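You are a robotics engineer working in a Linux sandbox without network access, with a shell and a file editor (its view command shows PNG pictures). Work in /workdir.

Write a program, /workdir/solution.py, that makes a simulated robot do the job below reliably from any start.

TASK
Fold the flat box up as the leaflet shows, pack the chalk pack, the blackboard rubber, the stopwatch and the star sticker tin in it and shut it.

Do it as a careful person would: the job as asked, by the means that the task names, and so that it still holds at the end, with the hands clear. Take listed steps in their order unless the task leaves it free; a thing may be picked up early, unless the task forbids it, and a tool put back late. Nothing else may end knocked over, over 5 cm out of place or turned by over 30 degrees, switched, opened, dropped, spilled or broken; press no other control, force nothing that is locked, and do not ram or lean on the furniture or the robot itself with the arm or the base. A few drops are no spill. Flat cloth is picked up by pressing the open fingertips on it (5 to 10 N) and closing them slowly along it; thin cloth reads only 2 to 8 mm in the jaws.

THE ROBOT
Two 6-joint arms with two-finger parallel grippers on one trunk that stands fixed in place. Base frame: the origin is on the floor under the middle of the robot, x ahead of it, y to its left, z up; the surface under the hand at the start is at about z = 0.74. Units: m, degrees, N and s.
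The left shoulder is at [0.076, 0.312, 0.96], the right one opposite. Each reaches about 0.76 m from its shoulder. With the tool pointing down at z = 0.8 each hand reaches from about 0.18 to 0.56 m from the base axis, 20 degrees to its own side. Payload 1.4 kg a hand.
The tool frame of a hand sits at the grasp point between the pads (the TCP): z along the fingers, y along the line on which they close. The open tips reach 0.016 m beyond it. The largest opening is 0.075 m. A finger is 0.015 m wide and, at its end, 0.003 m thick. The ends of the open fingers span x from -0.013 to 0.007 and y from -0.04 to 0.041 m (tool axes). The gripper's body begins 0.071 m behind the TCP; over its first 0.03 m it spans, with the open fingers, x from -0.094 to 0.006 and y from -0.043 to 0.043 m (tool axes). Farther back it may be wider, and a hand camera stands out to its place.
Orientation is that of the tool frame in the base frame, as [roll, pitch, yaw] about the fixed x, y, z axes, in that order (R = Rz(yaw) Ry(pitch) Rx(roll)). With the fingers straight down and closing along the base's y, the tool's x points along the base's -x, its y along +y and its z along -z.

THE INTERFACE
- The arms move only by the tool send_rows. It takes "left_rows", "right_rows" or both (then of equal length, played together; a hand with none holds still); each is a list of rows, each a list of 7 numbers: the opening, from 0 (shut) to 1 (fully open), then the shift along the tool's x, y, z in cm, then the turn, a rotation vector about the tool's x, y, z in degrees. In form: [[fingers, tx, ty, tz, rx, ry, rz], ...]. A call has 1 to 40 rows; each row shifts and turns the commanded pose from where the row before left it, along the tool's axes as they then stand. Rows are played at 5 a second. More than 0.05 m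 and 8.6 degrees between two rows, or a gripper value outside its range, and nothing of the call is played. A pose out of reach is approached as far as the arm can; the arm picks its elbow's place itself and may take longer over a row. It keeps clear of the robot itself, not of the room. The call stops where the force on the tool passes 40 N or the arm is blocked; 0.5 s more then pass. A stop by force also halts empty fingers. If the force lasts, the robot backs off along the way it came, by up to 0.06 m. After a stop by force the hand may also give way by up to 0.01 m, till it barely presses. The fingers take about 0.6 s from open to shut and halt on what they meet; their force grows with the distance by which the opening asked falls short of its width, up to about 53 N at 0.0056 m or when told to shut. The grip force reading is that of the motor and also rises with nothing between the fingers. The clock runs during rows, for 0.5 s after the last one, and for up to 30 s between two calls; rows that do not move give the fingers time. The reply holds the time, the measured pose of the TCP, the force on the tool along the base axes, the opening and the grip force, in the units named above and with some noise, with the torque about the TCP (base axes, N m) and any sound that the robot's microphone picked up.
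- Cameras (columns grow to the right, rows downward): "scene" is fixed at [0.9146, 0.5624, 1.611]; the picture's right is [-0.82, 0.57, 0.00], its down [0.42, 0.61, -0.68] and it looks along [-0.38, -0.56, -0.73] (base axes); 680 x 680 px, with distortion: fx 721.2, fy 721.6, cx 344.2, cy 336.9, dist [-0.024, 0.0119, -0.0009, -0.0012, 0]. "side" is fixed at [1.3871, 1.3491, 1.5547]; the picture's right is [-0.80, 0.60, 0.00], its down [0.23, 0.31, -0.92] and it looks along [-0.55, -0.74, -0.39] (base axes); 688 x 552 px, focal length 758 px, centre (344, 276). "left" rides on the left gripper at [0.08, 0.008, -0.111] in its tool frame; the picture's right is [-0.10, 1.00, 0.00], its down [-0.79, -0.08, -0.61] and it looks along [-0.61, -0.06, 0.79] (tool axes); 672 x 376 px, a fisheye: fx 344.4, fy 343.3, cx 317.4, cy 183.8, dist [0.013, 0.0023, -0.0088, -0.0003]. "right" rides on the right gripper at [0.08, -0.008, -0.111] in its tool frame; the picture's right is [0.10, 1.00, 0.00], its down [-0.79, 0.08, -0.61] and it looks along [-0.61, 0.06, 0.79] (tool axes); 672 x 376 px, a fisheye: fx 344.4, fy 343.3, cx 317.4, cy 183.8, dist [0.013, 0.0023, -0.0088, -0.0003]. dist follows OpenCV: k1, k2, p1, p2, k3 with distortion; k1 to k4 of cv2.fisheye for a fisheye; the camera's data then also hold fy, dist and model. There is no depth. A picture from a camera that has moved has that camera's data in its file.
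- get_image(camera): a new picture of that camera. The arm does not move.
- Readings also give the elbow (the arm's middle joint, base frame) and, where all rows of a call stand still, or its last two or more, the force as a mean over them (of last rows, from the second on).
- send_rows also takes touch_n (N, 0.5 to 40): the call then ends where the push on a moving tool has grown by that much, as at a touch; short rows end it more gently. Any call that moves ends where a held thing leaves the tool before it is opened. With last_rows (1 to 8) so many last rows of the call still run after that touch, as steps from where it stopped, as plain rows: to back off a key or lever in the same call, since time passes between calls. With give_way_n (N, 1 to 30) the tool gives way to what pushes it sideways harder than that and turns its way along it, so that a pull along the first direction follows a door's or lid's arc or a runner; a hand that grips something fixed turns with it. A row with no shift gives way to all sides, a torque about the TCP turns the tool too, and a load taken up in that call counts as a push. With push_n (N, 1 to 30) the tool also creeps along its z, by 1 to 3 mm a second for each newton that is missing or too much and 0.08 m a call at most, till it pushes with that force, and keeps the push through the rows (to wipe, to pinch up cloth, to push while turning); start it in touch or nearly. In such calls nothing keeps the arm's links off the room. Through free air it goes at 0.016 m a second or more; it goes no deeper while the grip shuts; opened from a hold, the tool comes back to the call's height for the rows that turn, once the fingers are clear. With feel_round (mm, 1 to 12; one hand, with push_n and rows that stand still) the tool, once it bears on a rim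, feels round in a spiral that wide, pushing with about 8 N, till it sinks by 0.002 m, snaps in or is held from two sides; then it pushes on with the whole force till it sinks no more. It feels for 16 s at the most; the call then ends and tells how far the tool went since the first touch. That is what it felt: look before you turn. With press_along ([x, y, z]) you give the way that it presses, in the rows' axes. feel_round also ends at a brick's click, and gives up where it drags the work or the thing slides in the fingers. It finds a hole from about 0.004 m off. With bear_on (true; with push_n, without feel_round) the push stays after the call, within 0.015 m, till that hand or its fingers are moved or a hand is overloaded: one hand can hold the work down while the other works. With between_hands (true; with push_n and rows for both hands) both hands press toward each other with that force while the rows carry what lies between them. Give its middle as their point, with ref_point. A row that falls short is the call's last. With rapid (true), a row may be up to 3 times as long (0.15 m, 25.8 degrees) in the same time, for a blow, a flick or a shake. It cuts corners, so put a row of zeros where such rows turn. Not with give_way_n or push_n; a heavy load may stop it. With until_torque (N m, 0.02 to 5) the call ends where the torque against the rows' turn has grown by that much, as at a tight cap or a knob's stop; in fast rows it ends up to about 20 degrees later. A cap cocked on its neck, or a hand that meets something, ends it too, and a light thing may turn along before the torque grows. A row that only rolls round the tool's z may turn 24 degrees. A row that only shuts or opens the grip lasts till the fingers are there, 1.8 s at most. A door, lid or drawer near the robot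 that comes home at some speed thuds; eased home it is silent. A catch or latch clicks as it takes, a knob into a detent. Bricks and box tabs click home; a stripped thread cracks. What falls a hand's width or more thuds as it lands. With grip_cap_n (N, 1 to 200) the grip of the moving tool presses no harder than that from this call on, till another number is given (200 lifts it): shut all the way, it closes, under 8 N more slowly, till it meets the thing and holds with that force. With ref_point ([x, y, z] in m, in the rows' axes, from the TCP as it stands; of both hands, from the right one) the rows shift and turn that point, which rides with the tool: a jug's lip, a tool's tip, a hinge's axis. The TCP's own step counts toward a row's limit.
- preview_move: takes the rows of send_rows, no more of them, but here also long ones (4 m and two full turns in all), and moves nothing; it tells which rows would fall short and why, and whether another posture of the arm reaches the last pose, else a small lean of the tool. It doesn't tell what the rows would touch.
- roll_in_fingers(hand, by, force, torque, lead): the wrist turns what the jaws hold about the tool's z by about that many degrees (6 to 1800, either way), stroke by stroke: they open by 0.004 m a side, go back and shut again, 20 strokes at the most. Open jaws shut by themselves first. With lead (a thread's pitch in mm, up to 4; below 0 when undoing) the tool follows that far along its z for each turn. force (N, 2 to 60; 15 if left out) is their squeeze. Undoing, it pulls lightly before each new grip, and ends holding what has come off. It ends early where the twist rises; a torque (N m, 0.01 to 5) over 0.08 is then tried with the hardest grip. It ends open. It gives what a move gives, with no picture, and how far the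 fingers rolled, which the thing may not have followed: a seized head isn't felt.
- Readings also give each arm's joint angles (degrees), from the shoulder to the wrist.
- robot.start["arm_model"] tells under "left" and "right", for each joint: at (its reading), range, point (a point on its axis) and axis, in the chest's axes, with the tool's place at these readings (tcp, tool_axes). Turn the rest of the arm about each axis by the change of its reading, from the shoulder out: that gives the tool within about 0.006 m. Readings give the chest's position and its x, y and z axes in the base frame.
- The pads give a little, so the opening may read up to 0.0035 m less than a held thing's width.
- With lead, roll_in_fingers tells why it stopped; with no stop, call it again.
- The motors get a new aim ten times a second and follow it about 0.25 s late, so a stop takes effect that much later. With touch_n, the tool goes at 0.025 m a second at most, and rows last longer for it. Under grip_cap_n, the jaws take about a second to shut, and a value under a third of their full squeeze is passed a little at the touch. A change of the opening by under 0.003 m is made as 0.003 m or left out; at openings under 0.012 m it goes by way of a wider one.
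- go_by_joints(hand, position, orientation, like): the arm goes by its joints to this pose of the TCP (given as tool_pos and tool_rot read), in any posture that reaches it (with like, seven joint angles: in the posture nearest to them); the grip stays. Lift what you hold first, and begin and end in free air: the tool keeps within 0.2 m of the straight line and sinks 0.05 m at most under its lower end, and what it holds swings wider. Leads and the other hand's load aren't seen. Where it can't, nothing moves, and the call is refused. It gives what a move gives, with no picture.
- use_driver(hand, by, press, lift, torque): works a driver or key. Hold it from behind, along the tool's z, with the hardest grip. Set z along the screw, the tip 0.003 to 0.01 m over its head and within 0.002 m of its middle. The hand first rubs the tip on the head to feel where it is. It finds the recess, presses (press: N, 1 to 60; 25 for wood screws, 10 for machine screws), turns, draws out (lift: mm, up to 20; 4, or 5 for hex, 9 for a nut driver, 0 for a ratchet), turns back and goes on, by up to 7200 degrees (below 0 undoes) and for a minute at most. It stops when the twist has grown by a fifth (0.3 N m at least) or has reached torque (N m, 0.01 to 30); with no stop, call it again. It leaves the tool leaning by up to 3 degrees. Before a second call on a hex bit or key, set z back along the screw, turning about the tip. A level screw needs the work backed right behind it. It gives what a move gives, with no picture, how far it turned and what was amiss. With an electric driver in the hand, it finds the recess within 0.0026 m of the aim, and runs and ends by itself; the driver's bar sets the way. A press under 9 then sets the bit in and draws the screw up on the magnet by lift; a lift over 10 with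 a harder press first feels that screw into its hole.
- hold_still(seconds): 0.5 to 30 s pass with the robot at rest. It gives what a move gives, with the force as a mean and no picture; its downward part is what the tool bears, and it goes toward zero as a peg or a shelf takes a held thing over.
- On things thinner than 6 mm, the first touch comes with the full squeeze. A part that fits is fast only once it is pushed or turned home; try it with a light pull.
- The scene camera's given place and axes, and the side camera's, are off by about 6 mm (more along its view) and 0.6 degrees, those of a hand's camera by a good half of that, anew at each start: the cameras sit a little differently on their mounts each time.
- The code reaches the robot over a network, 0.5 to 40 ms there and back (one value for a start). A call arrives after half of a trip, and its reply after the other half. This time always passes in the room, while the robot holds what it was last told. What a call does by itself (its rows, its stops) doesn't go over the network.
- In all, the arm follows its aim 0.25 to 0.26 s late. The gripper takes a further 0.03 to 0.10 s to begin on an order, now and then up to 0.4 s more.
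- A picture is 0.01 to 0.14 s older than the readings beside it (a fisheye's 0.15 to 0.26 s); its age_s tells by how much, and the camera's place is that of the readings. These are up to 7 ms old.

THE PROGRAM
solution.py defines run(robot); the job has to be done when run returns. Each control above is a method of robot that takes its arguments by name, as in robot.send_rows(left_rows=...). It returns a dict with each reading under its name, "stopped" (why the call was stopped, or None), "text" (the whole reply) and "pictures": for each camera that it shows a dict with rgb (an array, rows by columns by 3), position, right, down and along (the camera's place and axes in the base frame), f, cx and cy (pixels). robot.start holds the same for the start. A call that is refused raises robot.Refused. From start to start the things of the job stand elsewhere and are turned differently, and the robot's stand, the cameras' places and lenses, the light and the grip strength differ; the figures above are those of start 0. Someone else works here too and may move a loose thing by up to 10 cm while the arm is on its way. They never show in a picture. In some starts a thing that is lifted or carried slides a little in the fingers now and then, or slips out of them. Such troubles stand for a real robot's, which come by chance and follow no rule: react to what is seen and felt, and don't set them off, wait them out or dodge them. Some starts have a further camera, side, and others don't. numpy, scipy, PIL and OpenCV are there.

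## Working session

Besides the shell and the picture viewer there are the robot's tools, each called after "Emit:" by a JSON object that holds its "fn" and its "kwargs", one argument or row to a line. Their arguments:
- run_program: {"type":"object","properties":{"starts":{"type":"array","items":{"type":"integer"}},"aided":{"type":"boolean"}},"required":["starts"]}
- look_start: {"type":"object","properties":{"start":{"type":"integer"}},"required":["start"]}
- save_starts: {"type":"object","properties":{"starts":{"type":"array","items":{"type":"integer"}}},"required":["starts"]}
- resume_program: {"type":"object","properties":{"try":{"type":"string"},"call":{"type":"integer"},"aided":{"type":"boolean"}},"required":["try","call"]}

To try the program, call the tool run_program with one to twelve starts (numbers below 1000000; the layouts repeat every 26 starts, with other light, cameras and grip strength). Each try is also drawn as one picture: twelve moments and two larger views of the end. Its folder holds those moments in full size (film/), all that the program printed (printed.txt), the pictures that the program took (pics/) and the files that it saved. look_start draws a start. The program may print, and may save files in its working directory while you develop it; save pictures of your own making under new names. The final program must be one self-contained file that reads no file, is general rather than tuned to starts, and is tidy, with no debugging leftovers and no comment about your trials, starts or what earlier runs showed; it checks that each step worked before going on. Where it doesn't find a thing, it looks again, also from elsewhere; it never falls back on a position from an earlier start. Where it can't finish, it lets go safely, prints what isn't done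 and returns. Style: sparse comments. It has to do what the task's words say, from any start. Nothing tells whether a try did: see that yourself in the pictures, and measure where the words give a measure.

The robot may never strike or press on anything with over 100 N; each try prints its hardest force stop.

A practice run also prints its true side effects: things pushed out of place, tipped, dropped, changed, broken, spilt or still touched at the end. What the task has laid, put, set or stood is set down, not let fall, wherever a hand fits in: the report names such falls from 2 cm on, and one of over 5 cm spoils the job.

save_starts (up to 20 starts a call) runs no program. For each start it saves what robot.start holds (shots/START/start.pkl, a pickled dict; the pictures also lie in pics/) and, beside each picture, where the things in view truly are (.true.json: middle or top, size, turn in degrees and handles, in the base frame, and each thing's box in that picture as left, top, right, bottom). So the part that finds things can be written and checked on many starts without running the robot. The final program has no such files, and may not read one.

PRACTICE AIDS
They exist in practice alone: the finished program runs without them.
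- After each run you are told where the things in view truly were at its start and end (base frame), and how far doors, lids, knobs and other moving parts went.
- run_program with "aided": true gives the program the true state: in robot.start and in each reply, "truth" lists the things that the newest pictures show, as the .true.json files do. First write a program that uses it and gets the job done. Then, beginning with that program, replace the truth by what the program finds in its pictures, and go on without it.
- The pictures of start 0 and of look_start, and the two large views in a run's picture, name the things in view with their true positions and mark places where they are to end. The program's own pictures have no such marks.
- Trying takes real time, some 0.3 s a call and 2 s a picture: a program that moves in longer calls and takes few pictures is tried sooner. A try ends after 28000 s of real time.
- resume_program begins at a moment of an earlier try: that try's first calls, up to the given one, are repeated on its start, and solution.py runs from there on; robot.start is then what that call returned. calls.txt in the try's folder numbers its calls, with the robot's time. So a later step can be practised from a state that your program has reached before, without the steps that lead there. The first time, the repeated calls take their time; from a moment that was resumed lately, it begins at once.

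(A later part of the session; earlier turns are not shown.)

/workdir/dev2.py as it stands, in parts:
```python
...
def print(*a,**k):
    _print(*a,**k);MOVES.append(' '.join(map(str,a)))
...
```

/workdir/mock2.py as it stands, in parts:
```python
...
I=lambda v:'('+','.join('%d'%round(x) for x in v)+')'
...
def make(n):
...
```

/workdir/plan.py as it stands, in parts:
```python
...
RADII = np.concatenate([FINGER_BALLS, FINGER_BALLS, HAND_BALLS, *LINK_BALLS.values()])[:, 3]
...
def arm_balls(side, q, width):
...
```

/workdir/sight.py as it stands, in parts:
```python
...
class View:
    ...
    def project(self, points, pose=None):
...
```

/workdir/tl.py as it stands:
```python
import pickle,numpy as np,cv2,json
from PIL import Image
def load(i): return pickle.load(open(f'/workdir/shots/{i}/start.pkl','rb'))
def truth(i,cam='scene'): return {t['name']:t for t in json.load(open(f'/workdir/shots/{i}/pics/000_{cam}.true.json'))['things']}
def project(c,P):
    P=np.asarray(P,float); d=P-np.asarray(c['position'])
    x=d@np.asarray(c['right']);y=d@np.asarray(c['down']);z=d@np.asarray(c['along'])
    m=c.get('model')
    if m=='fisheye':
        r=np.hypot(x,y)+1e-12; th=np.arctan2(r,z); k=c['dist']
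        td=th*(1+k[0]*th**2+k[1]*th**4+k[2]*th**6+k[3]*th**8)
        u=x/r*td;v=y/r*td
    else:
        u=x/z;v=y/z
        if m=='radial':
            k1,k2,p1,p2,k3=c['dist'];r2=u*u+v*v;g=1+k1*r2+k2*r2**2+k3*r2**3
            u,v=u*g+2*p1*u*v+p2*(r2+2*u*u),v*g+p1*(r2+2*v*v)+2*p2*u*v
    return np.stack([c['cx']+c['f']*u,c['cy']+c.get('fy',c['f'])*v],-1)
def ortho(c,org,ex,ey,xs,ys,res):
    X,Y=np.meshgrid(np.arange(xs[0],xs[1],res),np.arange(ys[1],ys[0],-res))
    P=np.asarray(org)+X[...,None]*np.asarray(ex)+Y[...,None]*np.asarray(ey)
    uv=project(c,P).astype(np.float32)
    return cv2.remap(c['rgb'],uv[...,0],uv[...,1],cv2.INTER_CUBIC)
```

```bash
cd /workdir && cat sight.py
```

```text
# ---------------------------------------------------------------- seeing the box

HALF_OUTLINES = {
    'side': [(150.8, -83), (150.8, 83)],
    'front ear': [(149.5, -84), (149, -125), (139, -142), (104.5, -142), (104.5, -86)],
    'back ear': [(104.5, 86), (104.5, 138.5), (140, 138.5), (149, 122), (149.5, 84)],
    'wing': [(99, 142), (117.5, 154), (137.8, 186), (137.8, 274), (99, 289)],
    'front': [(102, -88), (102, -135)],
    'inner': [(98.5, -143), (96.5, -190.5), (75, -190.5), (39, -193), (0, -190.5)],
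    'back': [(102, 88), (102, 135)],
    'tuck': [(92, 300), (82, 338.5), (0, 338.5)],
}
NAMES = list(PANELS)
EXTENTS = np.array([PANELS[name][3] for name in NAMES], float)


def _edges():
    """Short pieces of the blank's cut edges and creases: panel, the panel hinged there, middle, way along, way out."""
    lines = [('base', 'base', (s * 41, -79.5), (s * 72, -79.5)) for s in (-1, 1)]
    for name, (parent, out, distance, (x0, x1, y0, y1)) in PANELS.items():
        if parent:
            ends = [(out[0] * distance, y) for y in (y0, y1)] if out[0] else [(x, out[1] * distance) for x in (x0, x1)]
            lines.append((parent, name, *ends))
    for part, half in HALF_OUTLINES.items():
        for s, side in ((-1, 'left'), (1, 'right')):
            name = part if part in PANELS else f'{side} {part}'
            lines += [(name, None, (s * a[0], a[1]), (s * b[0], b[1])) for a, b in zip(half, half[1:])]
    pieces = []
    for name, hinged, a, b in lines:
        a, b = np.array([*a, MID]), np.array([*b, MID])
        n = max(1, round(np.linalg.norm(b - a) / 14))
        out = np.cross(unit(b - a), Z)
        out *= np.sign(out[:2] @ (a[:2] - EXTENTS[NAMES.index(name)].reshape(2, 2).mean(1))) * (hinged is None)
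        pieces += [(NAMES.index(name), NAMES.index(hinged or name), a + (b - a) * (i + 0.5) / n, unit(b - a), out)
                   for i in range(n)]
    beside_slots = [piece[2][1] == -86.5 and 32 < abs(piece[2][0]) < 80 for piece in pieces]
    return (np.array(column)[~np.array(beside_slots)] for column in zip(*pieces))


OWNER, HINGED, SPOTS, TANGENTS, OUTWARD = _edges()
IS_CUT = OUTWARD.any(1)
PITCH = 0.5  # mm between the samples of a profile across an edge


def panel_frames(box):
    return tuple(np.array(part) for part in zip(*(box.frame(name) for name in NAMES)))


def family(name):
    return [name] + [kin for child in NAMES if PANELS[child][0] == name for kin in family(child)]


def belongs(names):
    return np.isin(OWNER, [NAMES.index(name) for name in names])


def sample(image, uv):
    flat = np.clip(uv, -9, 9999).reshape(-1, uv.shape[-2], 2).astype(np.float32)
    values = cv2.remap(image, flat, None, cv2.INTER_LINEAR, borderValue=(np.nan,) * 3)
    return values.reshape(uv.shape[:-1] + image.shape[2:])


def credit(strength):
    """How much an edge response of about 1 or more speaks for an edge there; nothing where the view is blocked."""
    return np.nan_to_num(strength / (1 + np.abs(strength)) - 0.4)


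class View:
    def __init__(self, picture):
        self.lens = picture
        self.pose = camera_pose(picture)
        self.rgb = picture['rgb'].astype(np.float32)
        self.soft = cv2.GaussianBlur(self.rgb, (0, 0), 1.5)
        self.warm = self.soft[..., 0] > 1.15 * self.soft[..., 2] + 5
        size, self.play = (11, 0.5) if picture.get('model') == 'fisheye' else (5, 0.06)
        foreign = cv2.morphologyEx((~self.warm).astype(np.uint8), cv2.MORPH_OPEN, np.ones((size, size)))
        self.tone = np.log(self.rgb + 10)
        self.tone[cv2.dilate(foreign, np.ones((5, 5))) > 0] = np.nan

    def turned(self, w):
        view = copy.copy(self)
        view.pose = self.pose[0], spin(w) @ self.pose[1]
        return view

    def project(self, points, pose=None):
        position, axes = pose or self.pose
        x, y, z = np.moveaxis((points - position) @ axes, -1, 0)
        k = [*self.lens.get('dist', ()), 0, 0, 0, 0, 0]
        if self.lens.get('model') == 'fisheye':
            r = np.hypot(x, y) + 1e-12
            a = np.minimum(np.arctan2(r, z), 1.5)
            gain = a * np.polyval([k[3], k[2], k[1], k[0], 1], a * a) / r
            u, v = x * gain, y * gain
        else:
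            x, y = np.clip(np.array([x, y]) / np.maximum(z, 1e-3), -1.2, 1.2)
            r = x * x + y * y
            gain = np.polyval([k[4], k[1], k[0], 1], r)
            u = x * gain + 2 * k[2] * x * y + k[3] * (r + 2 * x * x)
            v = y * gain + k[2] * (r + 2 * y * y) + 2 * k[3] * x * y
        return np.stack([self.lens['cx'] + self.lens['f'] * u, self.lens['cy'] + self.lens.get('fy', self.lens['f']) * v], -1)

    def shows(self, points):
        uv = self.project(points)
        return ((uv > 4) & (uv < np.array(self.rgb.shape[1::-1]) - 5)).all(-1)


class Edges:
    """The pieces of edge that a view should show of a box, with what the picture holds across each of them."""

    def __init__(self, view, box, chosen=True, in_picture=True):
        self.view = view
        R, t = panel_frames(box)
        eye = np.einsum('nij,ni->nj', R, view.pose[0] - t) / MM
        sight = unit(eye[OWNER] - SPOTS)
        spots = SPOTS + Z * (MID * np.sign(sight[:, 2]) * ((sight * OUTWARD).sum(1) < 0.15))[:, None]
        points = np.einsum('nij,nj->ni', R[OWNER], spots * MM) + t[OWNER]
        near = np.einsum('kij,nki->nkj', R, points[:, None] - t) / MM
        share = (MID - near[..., 2]) / (eye[:, 2] - near[..., 2] + 1e-9)
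        hit = (near + share[..., None] * (eye - near))[..., :2]
        hidden = ((hit > EXTENTS[:, ::2] + 1) & (hit < EXTENTS[:, 1::2] - 1)).all(-1) & (share > 0.008)
        slant = np.linalg.norm(np.cross(sight, TANGENTS), axis=1)
        self.index = np.flatnonzero(chosen & ~hidden.any(1) & (slant > 0.35) & (view.shows(points) | (not in_picture)))
        self.spots, self.points, self.owner = spots[self.index], points[self.index], OWNER[self.index]
        self.tangents = np.einsum('nij,nj->ni', R[self.owner], TANGENTS[self.index])
        bend = np.einsum('ni,ni->n', R[OWNER, :, 2], R[HINGED, :, 2])
        self.is_line = (~IS_CUT & (bend > 0.85))[self.index]
        self.is_face = ((sight * OUTWARD).sum(1) > 0.35)[self.index]
        self.uv = view.project(self.points)
        self.along = view.project(self.points + self.tangents * MM) - self.uv
        self.normal = unit(self.along[:, ::-1] * [1, -1])
        across = unit(np.cross(self.tangents, self.points - view.pose[0]))
        self.scale = np.abs(((view.project(self.points + across * MM) - self.uv) * self.normal).sum(1))

    def strength(self, reach):
        """Edge response up to `reach` mm to either side: a dark band for an open crease, else flutes or a change of colour."""
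        n = round(reach / PITCH)
        if not len(self.index):
            return np.zeros((0, 2 * n + 1))
        across = np.arange(-n - 18, n + 19)[:, None, None] * PITCH * (self.normal * self.scale[:, None])[:, None, None]
        uv = self.uv[:, None, None] + across + np.linspace(-6, 6, 7)[:, None] * self.along[:, None, None]
        strips = sample(self.view.tone, np.swapaxes(uv, 1, 2))
        profile, ripple = strips.mean(1), strips.mean(3).std(1)

        def blur(values, mm, order=0):
            return ndimage.gaussian_filter1d(values, mm / PITCH, 1, order, truncate=2.3)

        band = (blur(profile, 4) - blur(profile, 2)).mean(2) / 0.008
        change = blur(np.sqrt((blur(profile, 1.1, 1) ** 2).mean(2)), 1.2) / 0.007
        flutes = np.maximum(blur(ripple, 1.3) - blur(ripple, 4), 0) / 0.006
        change = np.where(self.is_face[:, None], 0.8 * blur(change, 1) + flutes, change)
        return np.where(self.is_line[:, None], band, change)[:, 18:-18]

    def shares(self):
        """Pieces that fall on one another in the picture share what it shows there."""
        apart = self.uv[:, None] - self.uv
        across = np.abs((apart * self.normal).sum(-1)) < 3 * self.scale
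        along = np.abs((apart * self.along).sum(-1)) < 7 * (self.along ** 2).sum(1)
        return 1 / (across & along & (np.abs(self.normal @ self.normal.T) > 0.95)).sum(0).clip(1)

    def match(self, reach):
        strength = self.strength(reach)
        self.seen = np.isfinite(strength).mean(1) > 0.6
        strength = np.nan_to_num(strength)
        rows, n = np.arange(len(strength)), strength.shape[1] // 2
        best = (strength * (1 - 0.4 * np.linspace(-1, 1, 2 * n + 1) ** 2))[:, 1:-1].argmax(1) + 1
        a, b, c = (strength[rows, best + i] for i in (-1, 0, 1))
        self.offset = (best - n + np.clip(0.5 * (a - c) / np.minimum(a - 2 * b + c, -1e-6), -2, 2)) * PITCH
        self.found = self.seen & (b > 0.7) & (np.abs(self.offset) < reach - PITCH)
        self.weight = self.found * self.shares() * np.minimum(b / 2, 1) / np.hypot(0.8, 0.4 / self.scale)
        return self

    def shifts(self, points=None, pose=None):
        uv = self.view.project(self.points if points is None else points, pose)
        return ((uv - self.uv) * self.normal).sum(1) / self.scale

    def misses(self, points=None, pose=None):
        return (self.shifts(points, pose) - self.offset) * self.weight

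    def carried(self, frames):
        R, t = frames
        return np.einsum('nij,nj->ni', R[self.owner], self.spots * MM) + t[self.owner]


def table_grid(corner, shape, cell, height=TABLE):
    i, j = np.mgrid[:shape[0], :shape[1]]
    return np.stack([corner[0] + i * cell, corner[1] + j * cell, np.full(shape, height)], -1)


def search(view, box, radius, yaws, cell=0.002):
    """Slide and turn the box's low edges over the picture as it lies on the table; gives the best place."""
    n, border = round(radius / cell), round(0.42 / cell)
    corner = box.origin[:2] - (n + border) * cell
    image = sample(view.tone, view.project(table_grid(corner, (2 * (n + border) + 1,) * 2, cell, TABLE + 0.003)))
    blocked = cv2.dilate(np.isnan(image[..., 0]).astype(np.uint8), np.ones((7, 7))) > 0
    image = np.nan_to_num(image)
    i, j = np.mgrid[-6:7, -6:7] * cell / MM
    maps = {}
    for k in range(18):
        c, s = heading(10 * k)[:2]
        across, window = j * c - i * s, np.exp(-0.5 * ((i * c + j * s) / 5) ** 2)
        narrow, wide, fine = (w / w.sum() for w in (window * np.exp(-0.5 * (across / mm) ** 2) for mm in (2.3, 4.6, 1.6)))
        band = cv2.filter2D(image.mean(2), -1, wide - narrow) / 0.008
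        change = np.sqrt((cv2.filter2D(image, -1, fine * across / 1.6 ** 2) ** 2).mean(2)) / 0.012
        for is_line, strength in ((True, band), (False, change)):
            maps[k, is_line] = cv2.blur(np.where(blocked, 0, credit(strength) + 0.2 * is_line), (2, 2)).astype(np.float32)
    best = -np.inf, box
    eye = view.pose[0]
    for yaw in yaws:
        turned = box.at(box.origin, box.yaw + yaw)
        edges = Edges(view, turned, in_picture=False)
        ends = np.array([edges.points, edges.points + edges.tangents * MM])
        ends = eye + (ends - eye) * ((eye[2] - TABLE - 0.003) / (eye[2] - ends[..., 2:]))
        bins = np.rint(np.degrees(np.arctan2(*(ends[1] - ends[0]).T[1::-1])) / 10).astype(int) % 18
        cells = np.rint((ends[0, :, :2] - box.origin[:2]) / cell).astype(int)
        low = (edges.points[:, 2] < TABLE + 0.06) & (np.abs(cells) < border).all(1)
        total = np.zeros((2 * n + 1,) * 2, np.float32)
        for (a, b), k, is_line in zip(cells[low] + border, bins[low], edges.is_line[low]):
            total += maps[k, is_line][a:a + 2 * n + 1, b:b + 2 * n + 1]
        if total.max() > best[0]:
            shift = (np.array(np.unravel_index(total.argmax(), total.shape)) - n) * cell
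            best = total.max(), box.at(box.origin + [*shift, 0], turned.yaw)
    return best


def soften(misses, scale):
    return np.sign(misses) * scale * np.sqrt(np.log1p((misses / scale) ** 2))


def shifted(box, d):
    """The box moved by mm along the table and turned by degrees."""
    return box.at(box.origin + [d[0] * MM, d[1] * MM, 0], box.yaw + d[2])


def best_shift(views, box, chosen, reach=60):
    grid = np.mgrid[-30:31:2, -30:31:2, -9:9.1:1].reshape(3, -1).T
    total = -((grid / [12, 12, 4]) ** 2).sum(1)
    for view in views:
        edges = Edges(view, box, chosen)
        credits = ndimage.maximum_filter1d(credit(edges.strength(reach)), 3, 1)
        credits[:, [0, -1]] = 0
        slopes = np.array([edges.shifts(edges.carried(panel_frames(shifted(box, d)))) for d in np.eye(3)])
        for row, slope in zip(credits, slopes.T):
            total += row.take(np.rint((grid @ slope + reach) / PITCH).astype(int), mode='clip')
    return shifted(box, grid[total.argmax()])


def best_angle(views, box, name, doubt, chosen):
    """The fold's likeliest angle, and by how much rival angles leave it in doubt."""
    def score(angle):
        edges = [Edges(view, box.folded({name: angle}), chosen) for view in views]
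        credits = sum(credit(e.strength(1)).max(1, initial=-1) @ e.shares() for e in edges)
        return credits - 0.4 * ((angle - box.angles[name]) / doubt) ** 2

    angles = box.angles[name] + np.arange(-2 * doubt, 2 * doubt + 1, 1.5 if name in ('back', 'lid') else 2.5)
    angles = angles[(angles > (-65 if 'ear' in name else -6)) & (angles < (100 if name == 'inner' else 125))]
    scores = np.array([score(angle) for angle in angles])
    best = angles[scores.argmax()]
    return box.folded({name: best}), np.sqrt(np.average((angles - best) ** 2, weights=np.exp(1.5 * (scores - scores.max()))))


def refine(views, box, doubts, chosen):
    """Fit the box's place and folds to the nearest edges, with a little play in each camera's aim."""
    prior = np.r_[20, 20, 6, list(doubts.values()), np.repeat([view.play for view in views], 3)]
    first = 3 + len(doubts)

    def model(d):
        return shifted(box, d).folded({name: box.angles[name] + change for name, change in zip(doubts, d[3:])})

    def aimed(d):
        return [view.turned(np.radians(w)) for view, w in zip(views, d[first:].reshape(-1, 3))]

    def misses(d):
        frames = panel_frames(model(d))
        return np.concatenate([soften(e.misses(e.carried(frames), view.pose), reach / 3) / 2
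                               for e, view in zip(edges, aimed(d))] + [d / prior])

    d = np.zeros(len(prior))
    for reach in (7, 4, 3):
        edges = [Edges(view, model(d), chosen).match(reach) for view in aimed(d)]
        fit = least_squares(misses, d, xtol=1e-3, ftol=1e-3, max_nfev=8)
        d = fit.x
    spread = np.sqrt(np.diag(np.linalg.inv(fit.jac.T @ fit.jac)))
    share = sum(e.found.sum() for e in edges) / (20 + sum(e.seen.sum() for e in edges))
    return aimed(d), model(d), share, {'place': spread[:2].max(), **dict(zip(doubts, spread[3:]))}


def track(views, box, doubts):
    """Fit the box to the views; `doubts` has the degrees by which folds may be off.

    Gives the box, the share of its edges that were found, and how far off each fold may still be.
    """
    def settled(names):
        return ~belongs([kin for name in names for kin in family(name)])

    unsure, rivals = [name for name in NAMES if name in doubts], {}
    box = best_shift(views, box, settled(unsure))
    aimed, box = refine(views, box, {}, settled(unsure))[:2]
    for i, name in enumerate(unsure):
        box, rivals[name] = best_angle(aimed, box, name, doubts[name], settled(unsure[i + 1:]))
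    _, box, share, spread = refine(views, box, {name: doubts.get(name, 2) for name in NAMES if box.angles[name] and name != 'top'}, True)
    return box, share, {**spread, **{name: max(spread.get(name, 0), rivals[name]) for name in unsure}}


# ---------------------------------------------------------------- calibration

SCENE_DOUBT = np.array([0.008] * 3 + [0.011] * 3)
HAND_DOUBT = np.array([0.015] * 3 + [0.07] * 3)
ARM_DOUBT = np.array([0.03] * 6 + [0.004] * 3 + [0.006] * 3 + [1e-4, 0.001, 0.002, 0.01, 0.03, 0.01])
FINGERTIPS = np.array([[7, -38.5, 11.5], [7, 38.5, 11.5]]) * MM


def resect(view, box, doubt, reaches):
    """Move the camera till the flat blank's edges fit; gives the number found and the pose's covariance."""
    position, axes = view.pose
    d = np.zeros(6)

    def pose(d):
        return position + d[:3], spin(d[3:]) @ axes

    for reach in reaches:
        edges = Edges(view, box).match(reach)
        fit = least_squares(lambda d: np.r_[soften(edges.misses(pose=pose(d)), reach / 3) / 2, d / doubt], d,
                            x_scale=0.01, max_nfev=12)
        d = fit.x
        view.pose = pose(d)
    return edges, np.linalg.inv(fit.jac.T @ fit.jac)


class Fix:
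    """Where a picture puts its camera relative to the flat blank."""

    def __init__(self, view, box):
        self.view, self.given = view, view.pose
        box = search(view, box, 0.05, np.arange(-9, 10, 1.5))[1]
        edges, covariance = resect(view, box, HAND_DOUBT, (12, 9, 6, 4, 3))
        self.good = edges.found.sum() > max(30, 0.5 * edges.seen.sum())
        self.position, self.axes = box.R.T @ (view.pose[0] - box.origin), box.R.T @ view.pose[1]
        self.covariance = covariance

    def errors(self, box, pose, doubt):
        turned = unspin(pose[1] @ (box.R @ self.axes).T)
        root = np.linalg.cholesky(self.covariance + np.diag(doubt ** 2))
        return np.linalg.solve(root, np.r_[pose[0] - box.origin - box.R @ self.position, turned])


def find_fingertips(views, guesses):
    """The open fingers stay put in a hand camera's pictures while the bright table changes behind them."""
    image = cv2.GaussianBlur(np.percentile([view.rgb[..., 0] for view in views], 70, 0), (0, 0), 0.7)
    found = []
    for corner in guesses.astype(int) - [30, 32]:
        patch = cv2.resize(image[corner[1]:corner[1] + 70, corner[0]:corner[0] + 60], None, fx=4, fy=4)
        labels = ndimage.label(patch < (np.median(patch[:32]) + np.percentile(patch[-40:], 10)) / 2)[0]
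        rows, columns = np.nonzero(labels == np.bincount(labels[-4:].ravel(), minlength=2)[1:].argmax() + 1)
        if not len(rows) or rows.min() < 32:
            return None
        found.append(corner + [columns[rows < rows.min() + 8].mean() / 4 - 0.375, rows.min() / 4 - 0.5])
    return np.array(found)


def calibrate(box, scene, fixes):
    """Find the arms' errors and the blank's true place together; `fixes` has each arm's joint angles and fix per picture."""
    tips = {}
    for arm, own in fixes.items():
        views = [fix.view for _, fix in own]
        tips[arm] = find_fingertips(views, views[0].project(FINGERTIPS, arm.mounted(np.zeros(18))))

    def misses(x):
        place = shifted(box, x[:3])
        out = [scene.errors(place, scene.given, SCENE_DOUBT)]
        for (arm, own), errors in zip(fixes.items(), x[3:].reshape(2, 18) * ARM_DOUBT):
            poses = zip(*arm.camera(np.array([q for q, _ in own]), errors))
            out += [soften(fix.errors(place, pose, np.array([0.001] * 3 + [0.004] * 3)), 2)
                    for (_, fix), pose in zip(own, poses) if fix.good]
            if tips[arm] is not None:
                out.append(soften((own[0][1].view.project(FINGERTIPS, arm.mounted(errors)) - tips[arm]).ravel() / 0.7, 3))
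        return np.concatenate(out + [x[3:]])

    fit = least_squares(misses, np.zeros(39), ftol=1e-4, max_nfev=40)
    for arm, errors in zip(fixes, fit.x[3:].reshape(2, 18) * ARM_DOUBT):
        arm.errors = errors
    return shifted(box, fit.x[:3])


# ---------------------------------------------------------------- the table and what stands on it


def is_blue(rgb):
    return (rgb[..., 2] > 1.45 * rgb[..., 0]) & (rgb[..., 2] > rgb[..., 1]) & (rgb[..., 2] > 35)


class Table:
    """The top as the pictures show it. What lies beyond its far part, the leaflet above all, counts as tall."""

    CELL, CORNER = 0.005, np.array([0, -0.9])

    def __init__(self, views, box, tray):
        grid = table_grid(self.CORNER, (220, 360), self.CELL)
        votes = np.zeros(grid.shape[:2])
        for view in views:
            red = view.soft[..., 0]
            wood = red > 1.35 * view.soft[..., 2]
            top = wood & (red > 0.62 * np.percentile(red * wood, 90)) | is_blue(view.soft)
            vote = (2.0 * top - (~top & (view.soft.max(2) > 90))).astype(np.float32)
            votes += np.nan_to_num(sample(vote, view.project(grid))) * (unit(view.pose[0] - grid)[..., 2] > 0.4)
        blank = (np.abs(box.local(grid)[..., :2] - [0, 73]) < [160, 275]).all(-1)
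        labels = ndimage.label(ndimage.binary_opening((votes > 0) | blank | (tray.distance(grid) < 0.015), iterations=3))[0]
        top = ndimage.binary_fill_holes(labels == np.bincount(labels.ravel(), minlength=2)[1:].argmax() + 1)
        bare = ndimage.binary_opening(top & ~blank, iterations=2) | (np.linalg.norm(grid - box.origin, axis=-1) < 0.08)
        hull = cv2.convexHull(np.argwhere(bare)[:, ::-1].astype(np.int32))
        hull = cv2.fillConvexPoly(np.zeros(top.shape, np.uint8), hull, 1)
        self.inset = (ndimage.distance_transform_edt(hull) - ndimage.distance_transform_edt(1 - hull)) * self.CELL
        far = (np.hypot(grid[..., 0], grid[..., 1]) > 0.62) & (grid[..., 0] > 0.5 + 0.2 * grid[..., 1])
        self.clearance = ndimage.distance_transform_edt(top | ~far) * self.CELL

    def _read(self, chart, points):
        cells = (points[..., :2] - self.CORNER).reshape(-1, 2).T / self.CELL
        return ndimage.map_coordinates(chart, cells, order=1, mode='nearest').reshape(points.shape[:-1])

    def support(self, points):
        return self._read(self.inset, points)

    def distance(self, points):
        clearance = self._read(self.clearance, points)
        return clearance + 0.25 * (points[..., 2] - TABLE) * np.minimum(clearance / 0.02, 1)


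class Thing:
    """An upright block or disc, known by its colour. `origin` is the middle of its underside."""

    def __init__(self, size, colour, is_round=False, colour_from=0):
        self.size, self.colour, self.is_round, self.colour_from = np.array(size, float), colour, is_round, colour_from
        self.origin, self.yaw = TABLE * Z, 0

    def at(self, origin, yaw):
        thing = copy.copy(self)
        thing.origin, thing.yaw = np.array(origin, float), yaw
        return thing

    def point(self, p):
        return self.origin + np.asarray(p, float) @ turn(Z, self.yaw).T * MM

    def outline(self, bottom=0):
        ring = np.array([heading(a)[:2] for a in range(0, 360, 15)])
        if not self.is_round:
            ring /= np.abs(ring).max(1, keepdims=True)
        return self.point([(*(self.size[:2] / 2 * spot), z) for spot in ring for z in (bottom, self.size[2])])

    def distance(self, points):
        p = np.abs((points - self.origin) @ turn(Z, self.yaw) / MM - Z * self.size[2] / 2)
        if self.is_round:
            p = np.stack([np.hypot(p[..., 0], p[..., 1]), 0 * p[..., 0], p[..., 2]], -1)
        return np.linalg.norm(np.maximum(p - self.size / 2, 0), axis=-1) * MM

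    def fitted(self, views, radius, yaws, cell):
        """Where its silhouette best covers its colour, and how well: up to 1, for each view that shows it whole."""
        n, half = round(radius / cell), round((np.hypot(*self.size[:2]) / 2 + 40) * MM / cell)
        height = self.origin[2] + self.size[2] * MM
        grid = table_grid(self.origin[:2] - (n + half) * cell, (2 * (n + half) + 1,) * 2, cell, height)
        charts = [np.nan_to_num(sample(self.colour(view).astype(np.float32), view.project(grid))) for view in views]
        best = -np.inf, self
        for yaw in yaws:
            points, total = self.at(self.origin, self.yaw + yaw).outline(self.colour_from), 0
            for view, chart in zip(views, charts):
                eye = view.pose[0]
                shadow = eye + (points - eye) * ((eye[2] - height) / (eye[2] - points[:, 2:]))
                hull = cv2.convexHull(np.rint(16 * ((shadow - self.origin)[:, 1::-1] / cell + half)).astype(np.int32))
                shape = cv2.fillConvexPoly(np.zeros((2 * half + 1,) * 2, np.float32), hull, 1, shift=4)
                rim = shape - cv2.GaussianBlur(shape, (0, 0), 0.008 / cell)
                total = total + cv2.matchTemplate(chart, rim / np.abs(rim).sum(), cv2.TM_CCORR)
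            if total.max() > best[0]:
                shift = (np.array(np.unravel_index(total.argmax(), total.shape)) - n) * cell
                best = total.max(), self.at(self.origin + [*shift, 0], self.yaw + yaw)
        return best

    def found(self, views, radius, turns=90):
        """The thing at its place within `radius` of here, and how sure that is."""
        thing = self.fitted(views, radius, [0] if self.is_round else range(-turns, turns, 5), 0.004)[1]
        score, thing = thing.fitted(views, 0.012, [0] if self.is_round else np.arange(-4, 4.1, 1), 0.001)
        return thing, score


TRAY = Thing((240, 210, 12), lambda view: 1.0 * is_blue(view.soft) - view.warm)
```

```bash
cd /workdir && ls runs | tail -8 && ls runs/074_start14 runs/074_start14/film && tail -32 runs/074_start14/moves.txt | cut -c1-190
```

```text
073_start4
074_start0
074_start1
074_start10
074_start14
074_start20
074_start24
074_start6
runs/074_start14:
calls.txt
film
film.png
log.pkl
moves.txt
pics
printed.txt
solution.py
state.pkl

runs/074_start14/film:
00_0s.png
01_99s.png
02_191s.png
03_488s.png
04_736s.png
05_853s.png
06_1060s.png
07_1128s.png
08_1175s.png
09_1249s.png
10_1277s.png
11_1395s.png
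  . #944 d(4,5)-0 |l (-89,-84,63) F(4,2,-3) w30
  look v3 s0.80 #949 t1330 d(4,1)-0 B=49/35? lid=17/20
shutting the lid at (355,-120,272)
  . #951 d(4,1)-0 B=46 lid=20 Lw=70 |l (-392,23,203) F(1,2,-2) w30
  . #953 d(4,1)-0 B=46 lid=20 Lw=70 |l (-148,150,158) F(-5,-10,-2) w0
  . #955 d(4,1)-0 B=46 lid=20 Lw=70 |r (306,-29,203) F(2,5,3) w0
  . #957 d(4,1)-0 B=46 lid=20 Lw=70 |r (130,186,163) F(0,-13,-3) w71
  . #961 d(2,0)+1 lid=62 Lw=92 Rw=107 |l (-97,-29,81) F(-3,2,4) w0 |r (92,-23,82) F(5,2,6) w71
    nearly shut 760
  . #968 d(5,2)+1 tk=68 Rw=105 |l (-94,-28,80) F(-3,0,2) w0 |r (73,45,73) F(6,-5,4) w72
  . #970 d(5,2)+1 Lw=88 Rw=88 |l (-124,-25,77) F(3,3,0) w0 |r (76,45,72) F(1,-5,5) w71
  . #972 d(5,2)+1 tk=68 Lw=88 Rw=88 |l (-129,-26,202) F(0,0,-4) w0 |r (76,45,72) F(1,-4,4) w71
  . #974 d(5,2)+1 tk=68 Rw=88 |l (-98,-100,203) F(5,4,2) w0 |r (76,45,72) F(1,-4,4) w71
  . #976 d(5,2)+1 tk=68 Rw=88 |l (-20,-104,84) F(-10,-3,-1) w0 |r (76,45,72) F(1,-4,4) w71
  . #978 d(3,5)-1 tk=100 Lw=88 Rw=88 |l (-24,-70,66) F(-1,-3,-1) w0 |r (75,46,72) F(1,2,6) w71
  . #980 d(3,5)-1 tk=103 Lw=88 Rw=88 |l (-24,-69,62) F(4,-1,-1) w0 |r (76,45,70) F(1,4,14) w71
  . #982 d(3,5)-1 tk=104 Rw=88 |l (-24,-69,58) F(3,-2,-1) w0 |r (76,45,69) F(1,3,17) w71
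  . #984 d(3,5)-1 lid=67 tk=101 Rw=88 |l (-24,-73,51) F(7,-1,-2) w0 |r (76,44,66) F(0,2,18) w71
  . #986 d(3,5)-1 lid=68 tk=100 Rw=88 |l (-23,-78,51) F(10,6,-4) w0 |r (76,45,66) F(1,1,16) w71
  . #988 d(3,4)-1 lid=83 tk=56 Lw=88 Rw=88 |l (-20,-57,92) F(-9,-5,-1) w0 |r (76,42,56) F(1,1,11) w71
  . #990 d(3,4)-1 lid=86 tk=39 Lw=88 Rw=88 |l (-21,-57,61) F(-2,-1,4) w0 |r (76,41,55) F(1,0,13) w71
    left hand : row 6 (row 6:  meet the other arm [('(63,62,50,67,91,-26)', 44, -16)] ['(63,62,50,67,91,-26)', '(2,42,92,62,76,51)']
  . #992 d(3,4)-1 lid=86 tk=38 Rw=88 |l (-24,-57,101) F(-4,-2,-3) w13 |r (76,41,55) F(1,0,11) w71
  . #994 d(0,5)-0 lid=85 tk=46 Lw=88 Rw=88 |r (85,54,95) F(-1,2,-3) w75
  look v3 s0.77 #999 t1377 d(4,-1)+1 B=95/90? lid=80/85 tk=83/46 Lw=66/88 Rw=76/88
The box is folded, packed and shut.
  . #1001 d(4,-1)+1 lid=85 tk=46 Rw=88 |l (-18,-63,147) F(-11,-5,-2) w25
  . #1003 d(4,-1)+1 lid=85 tk=46 Lw=88 Rw=88 |r (96,63,135) F(-1,-7,-2) w75
  . #1005 d(4,-1)+1 B=90 lid=85 tk=46 Lw=88 Rw=88 |l (-92,-109,203) F(5,2,2) w25
  . #1007 d(4,-1)+0 B=90 lid=85 tk=46 Rw=88 |l (-540,-11,203) F(0,5,1) w25
  . #1009 d(4,-1)+0 B=90 lid=85 tk=46 Rw=88 |r (315,-28,203) F(2,4,1) w75
real s 1849 {'preview_move': 110, 'send_rows': 954, 'get_image': 149, 'hold_still': 521} cpu 106
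```

View /workdir/start0/pics/000_side.png

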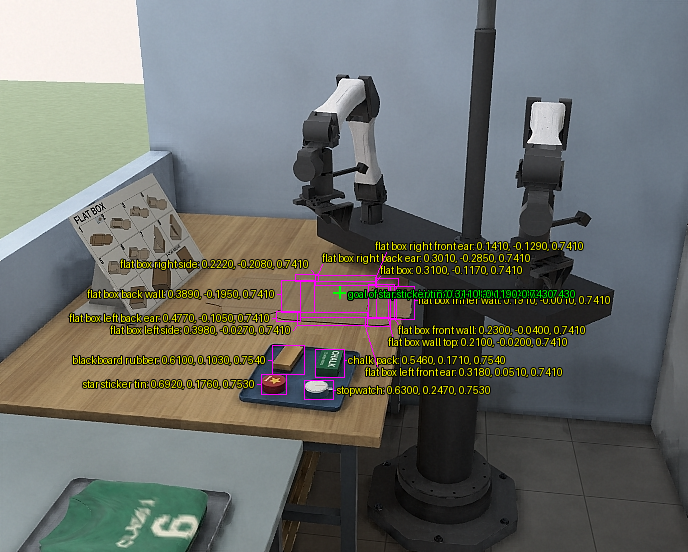

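```bash
cd /workdir && export OMP_NUM_THREADS=1 OPENBLAS_NUM_THREADS=1 && cat > t9.py <<'E'
import sys;sys.argv=['','']
from mock2 import *
v=View(load(0)['pictures']['side'])
for x in(0,.03,.06,.09,.12):
    print(x,[I(v.project(np.array([x,0,z]))) for z in(.9,1.1,1.3)])
j=make(0);q=np.radians([52,25,94,59,92,-78]);b=arm_balls(1,q,np.array(.03))
d=np.hypot(b[:,0]-.06,b[:,1])-RADII;i=np.argsort(d)[:4];print(i,d[i],b[i])
E
python t9.py; grep -h -B1 -A1 "body" runs/074_start0/moves.txt | cut -c1-220 | head -12
```

```text
0 ['(461,226)', '(465,152)', '(470,71)']
0.03 ['(453,228)', '(457,153)', '(462,72)']
0.06 ['(444,230)', '(448,155)', '(453,73)']
0.09 ['(436,233)', '(440,157)', '(444,74)']
0.12 ['(427,235)', '(431,159)', '(434,76)']
[39 40 38 41] [0.10131694 0.14531393 0.14853069 0.16399454] [[0.13965213 0.12983062 1.22874872]
 [0.22220924 0.08101176 1.18369272]
 [0.13052003 0.19836859 1.19628102]
 [0.27663031 0.02435011 1.15100015]]
  . #43 d(6,-8)-0 |l (-115,-100,152) F(0,-7,-1) w75
    left hand : row 11 (row 11:  meet the robot's body [('(52,25,94,59,92,-78)', 59, 243)] ['(52,25,94,59,92,-78)', '(-25,-1,114,47,90,0)']
  . #45 d(6,-8)+0 |l (57,-176,159) F(2,2,0) w75
  . #47 d(6,-8)-0 |l (-113,-100,152) F(-2,-5,-1) w75
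    left hand : row 11 (row 11:  meet the robot's body [('(52,25,94,59,92,-78)', 59, 243)] ['(52,25,94,59,92,-78)', '(-25,-1,114,47,90,0)']
  . #49 d(6,-8)+0 |l (57,-176,160) F(3,5,0) w75
  . #51 d(6,-8)-0 |l (-114,-100,152) F(-1,-5,-1) w75
    left hand : row 11 (row 11:  meet the robot's body [('(52,25,94,59,92,-78)', 59, 243)] ['(52,25,94,59,92,-78)', '(-25,-1,114,47,90,0)']
  . #53 d(6,-8)+0 |l (57,-176,159) F(2,2,1) w75
  . #55 d(6,-8)-0 |l (-114,-100,152) F(0,-7,-1) w75
    left hand : row 11 (row 11:  meet the robot's body [('(52,25,94,59,92,-78)', 59, 243)] ['(52,25,94,59,92,-78)', '(-25,-1,114,47,90,0)']
  . #57 d(6,-8)+0 |l (-403,-367,204) F(-5,2,2) w75
```

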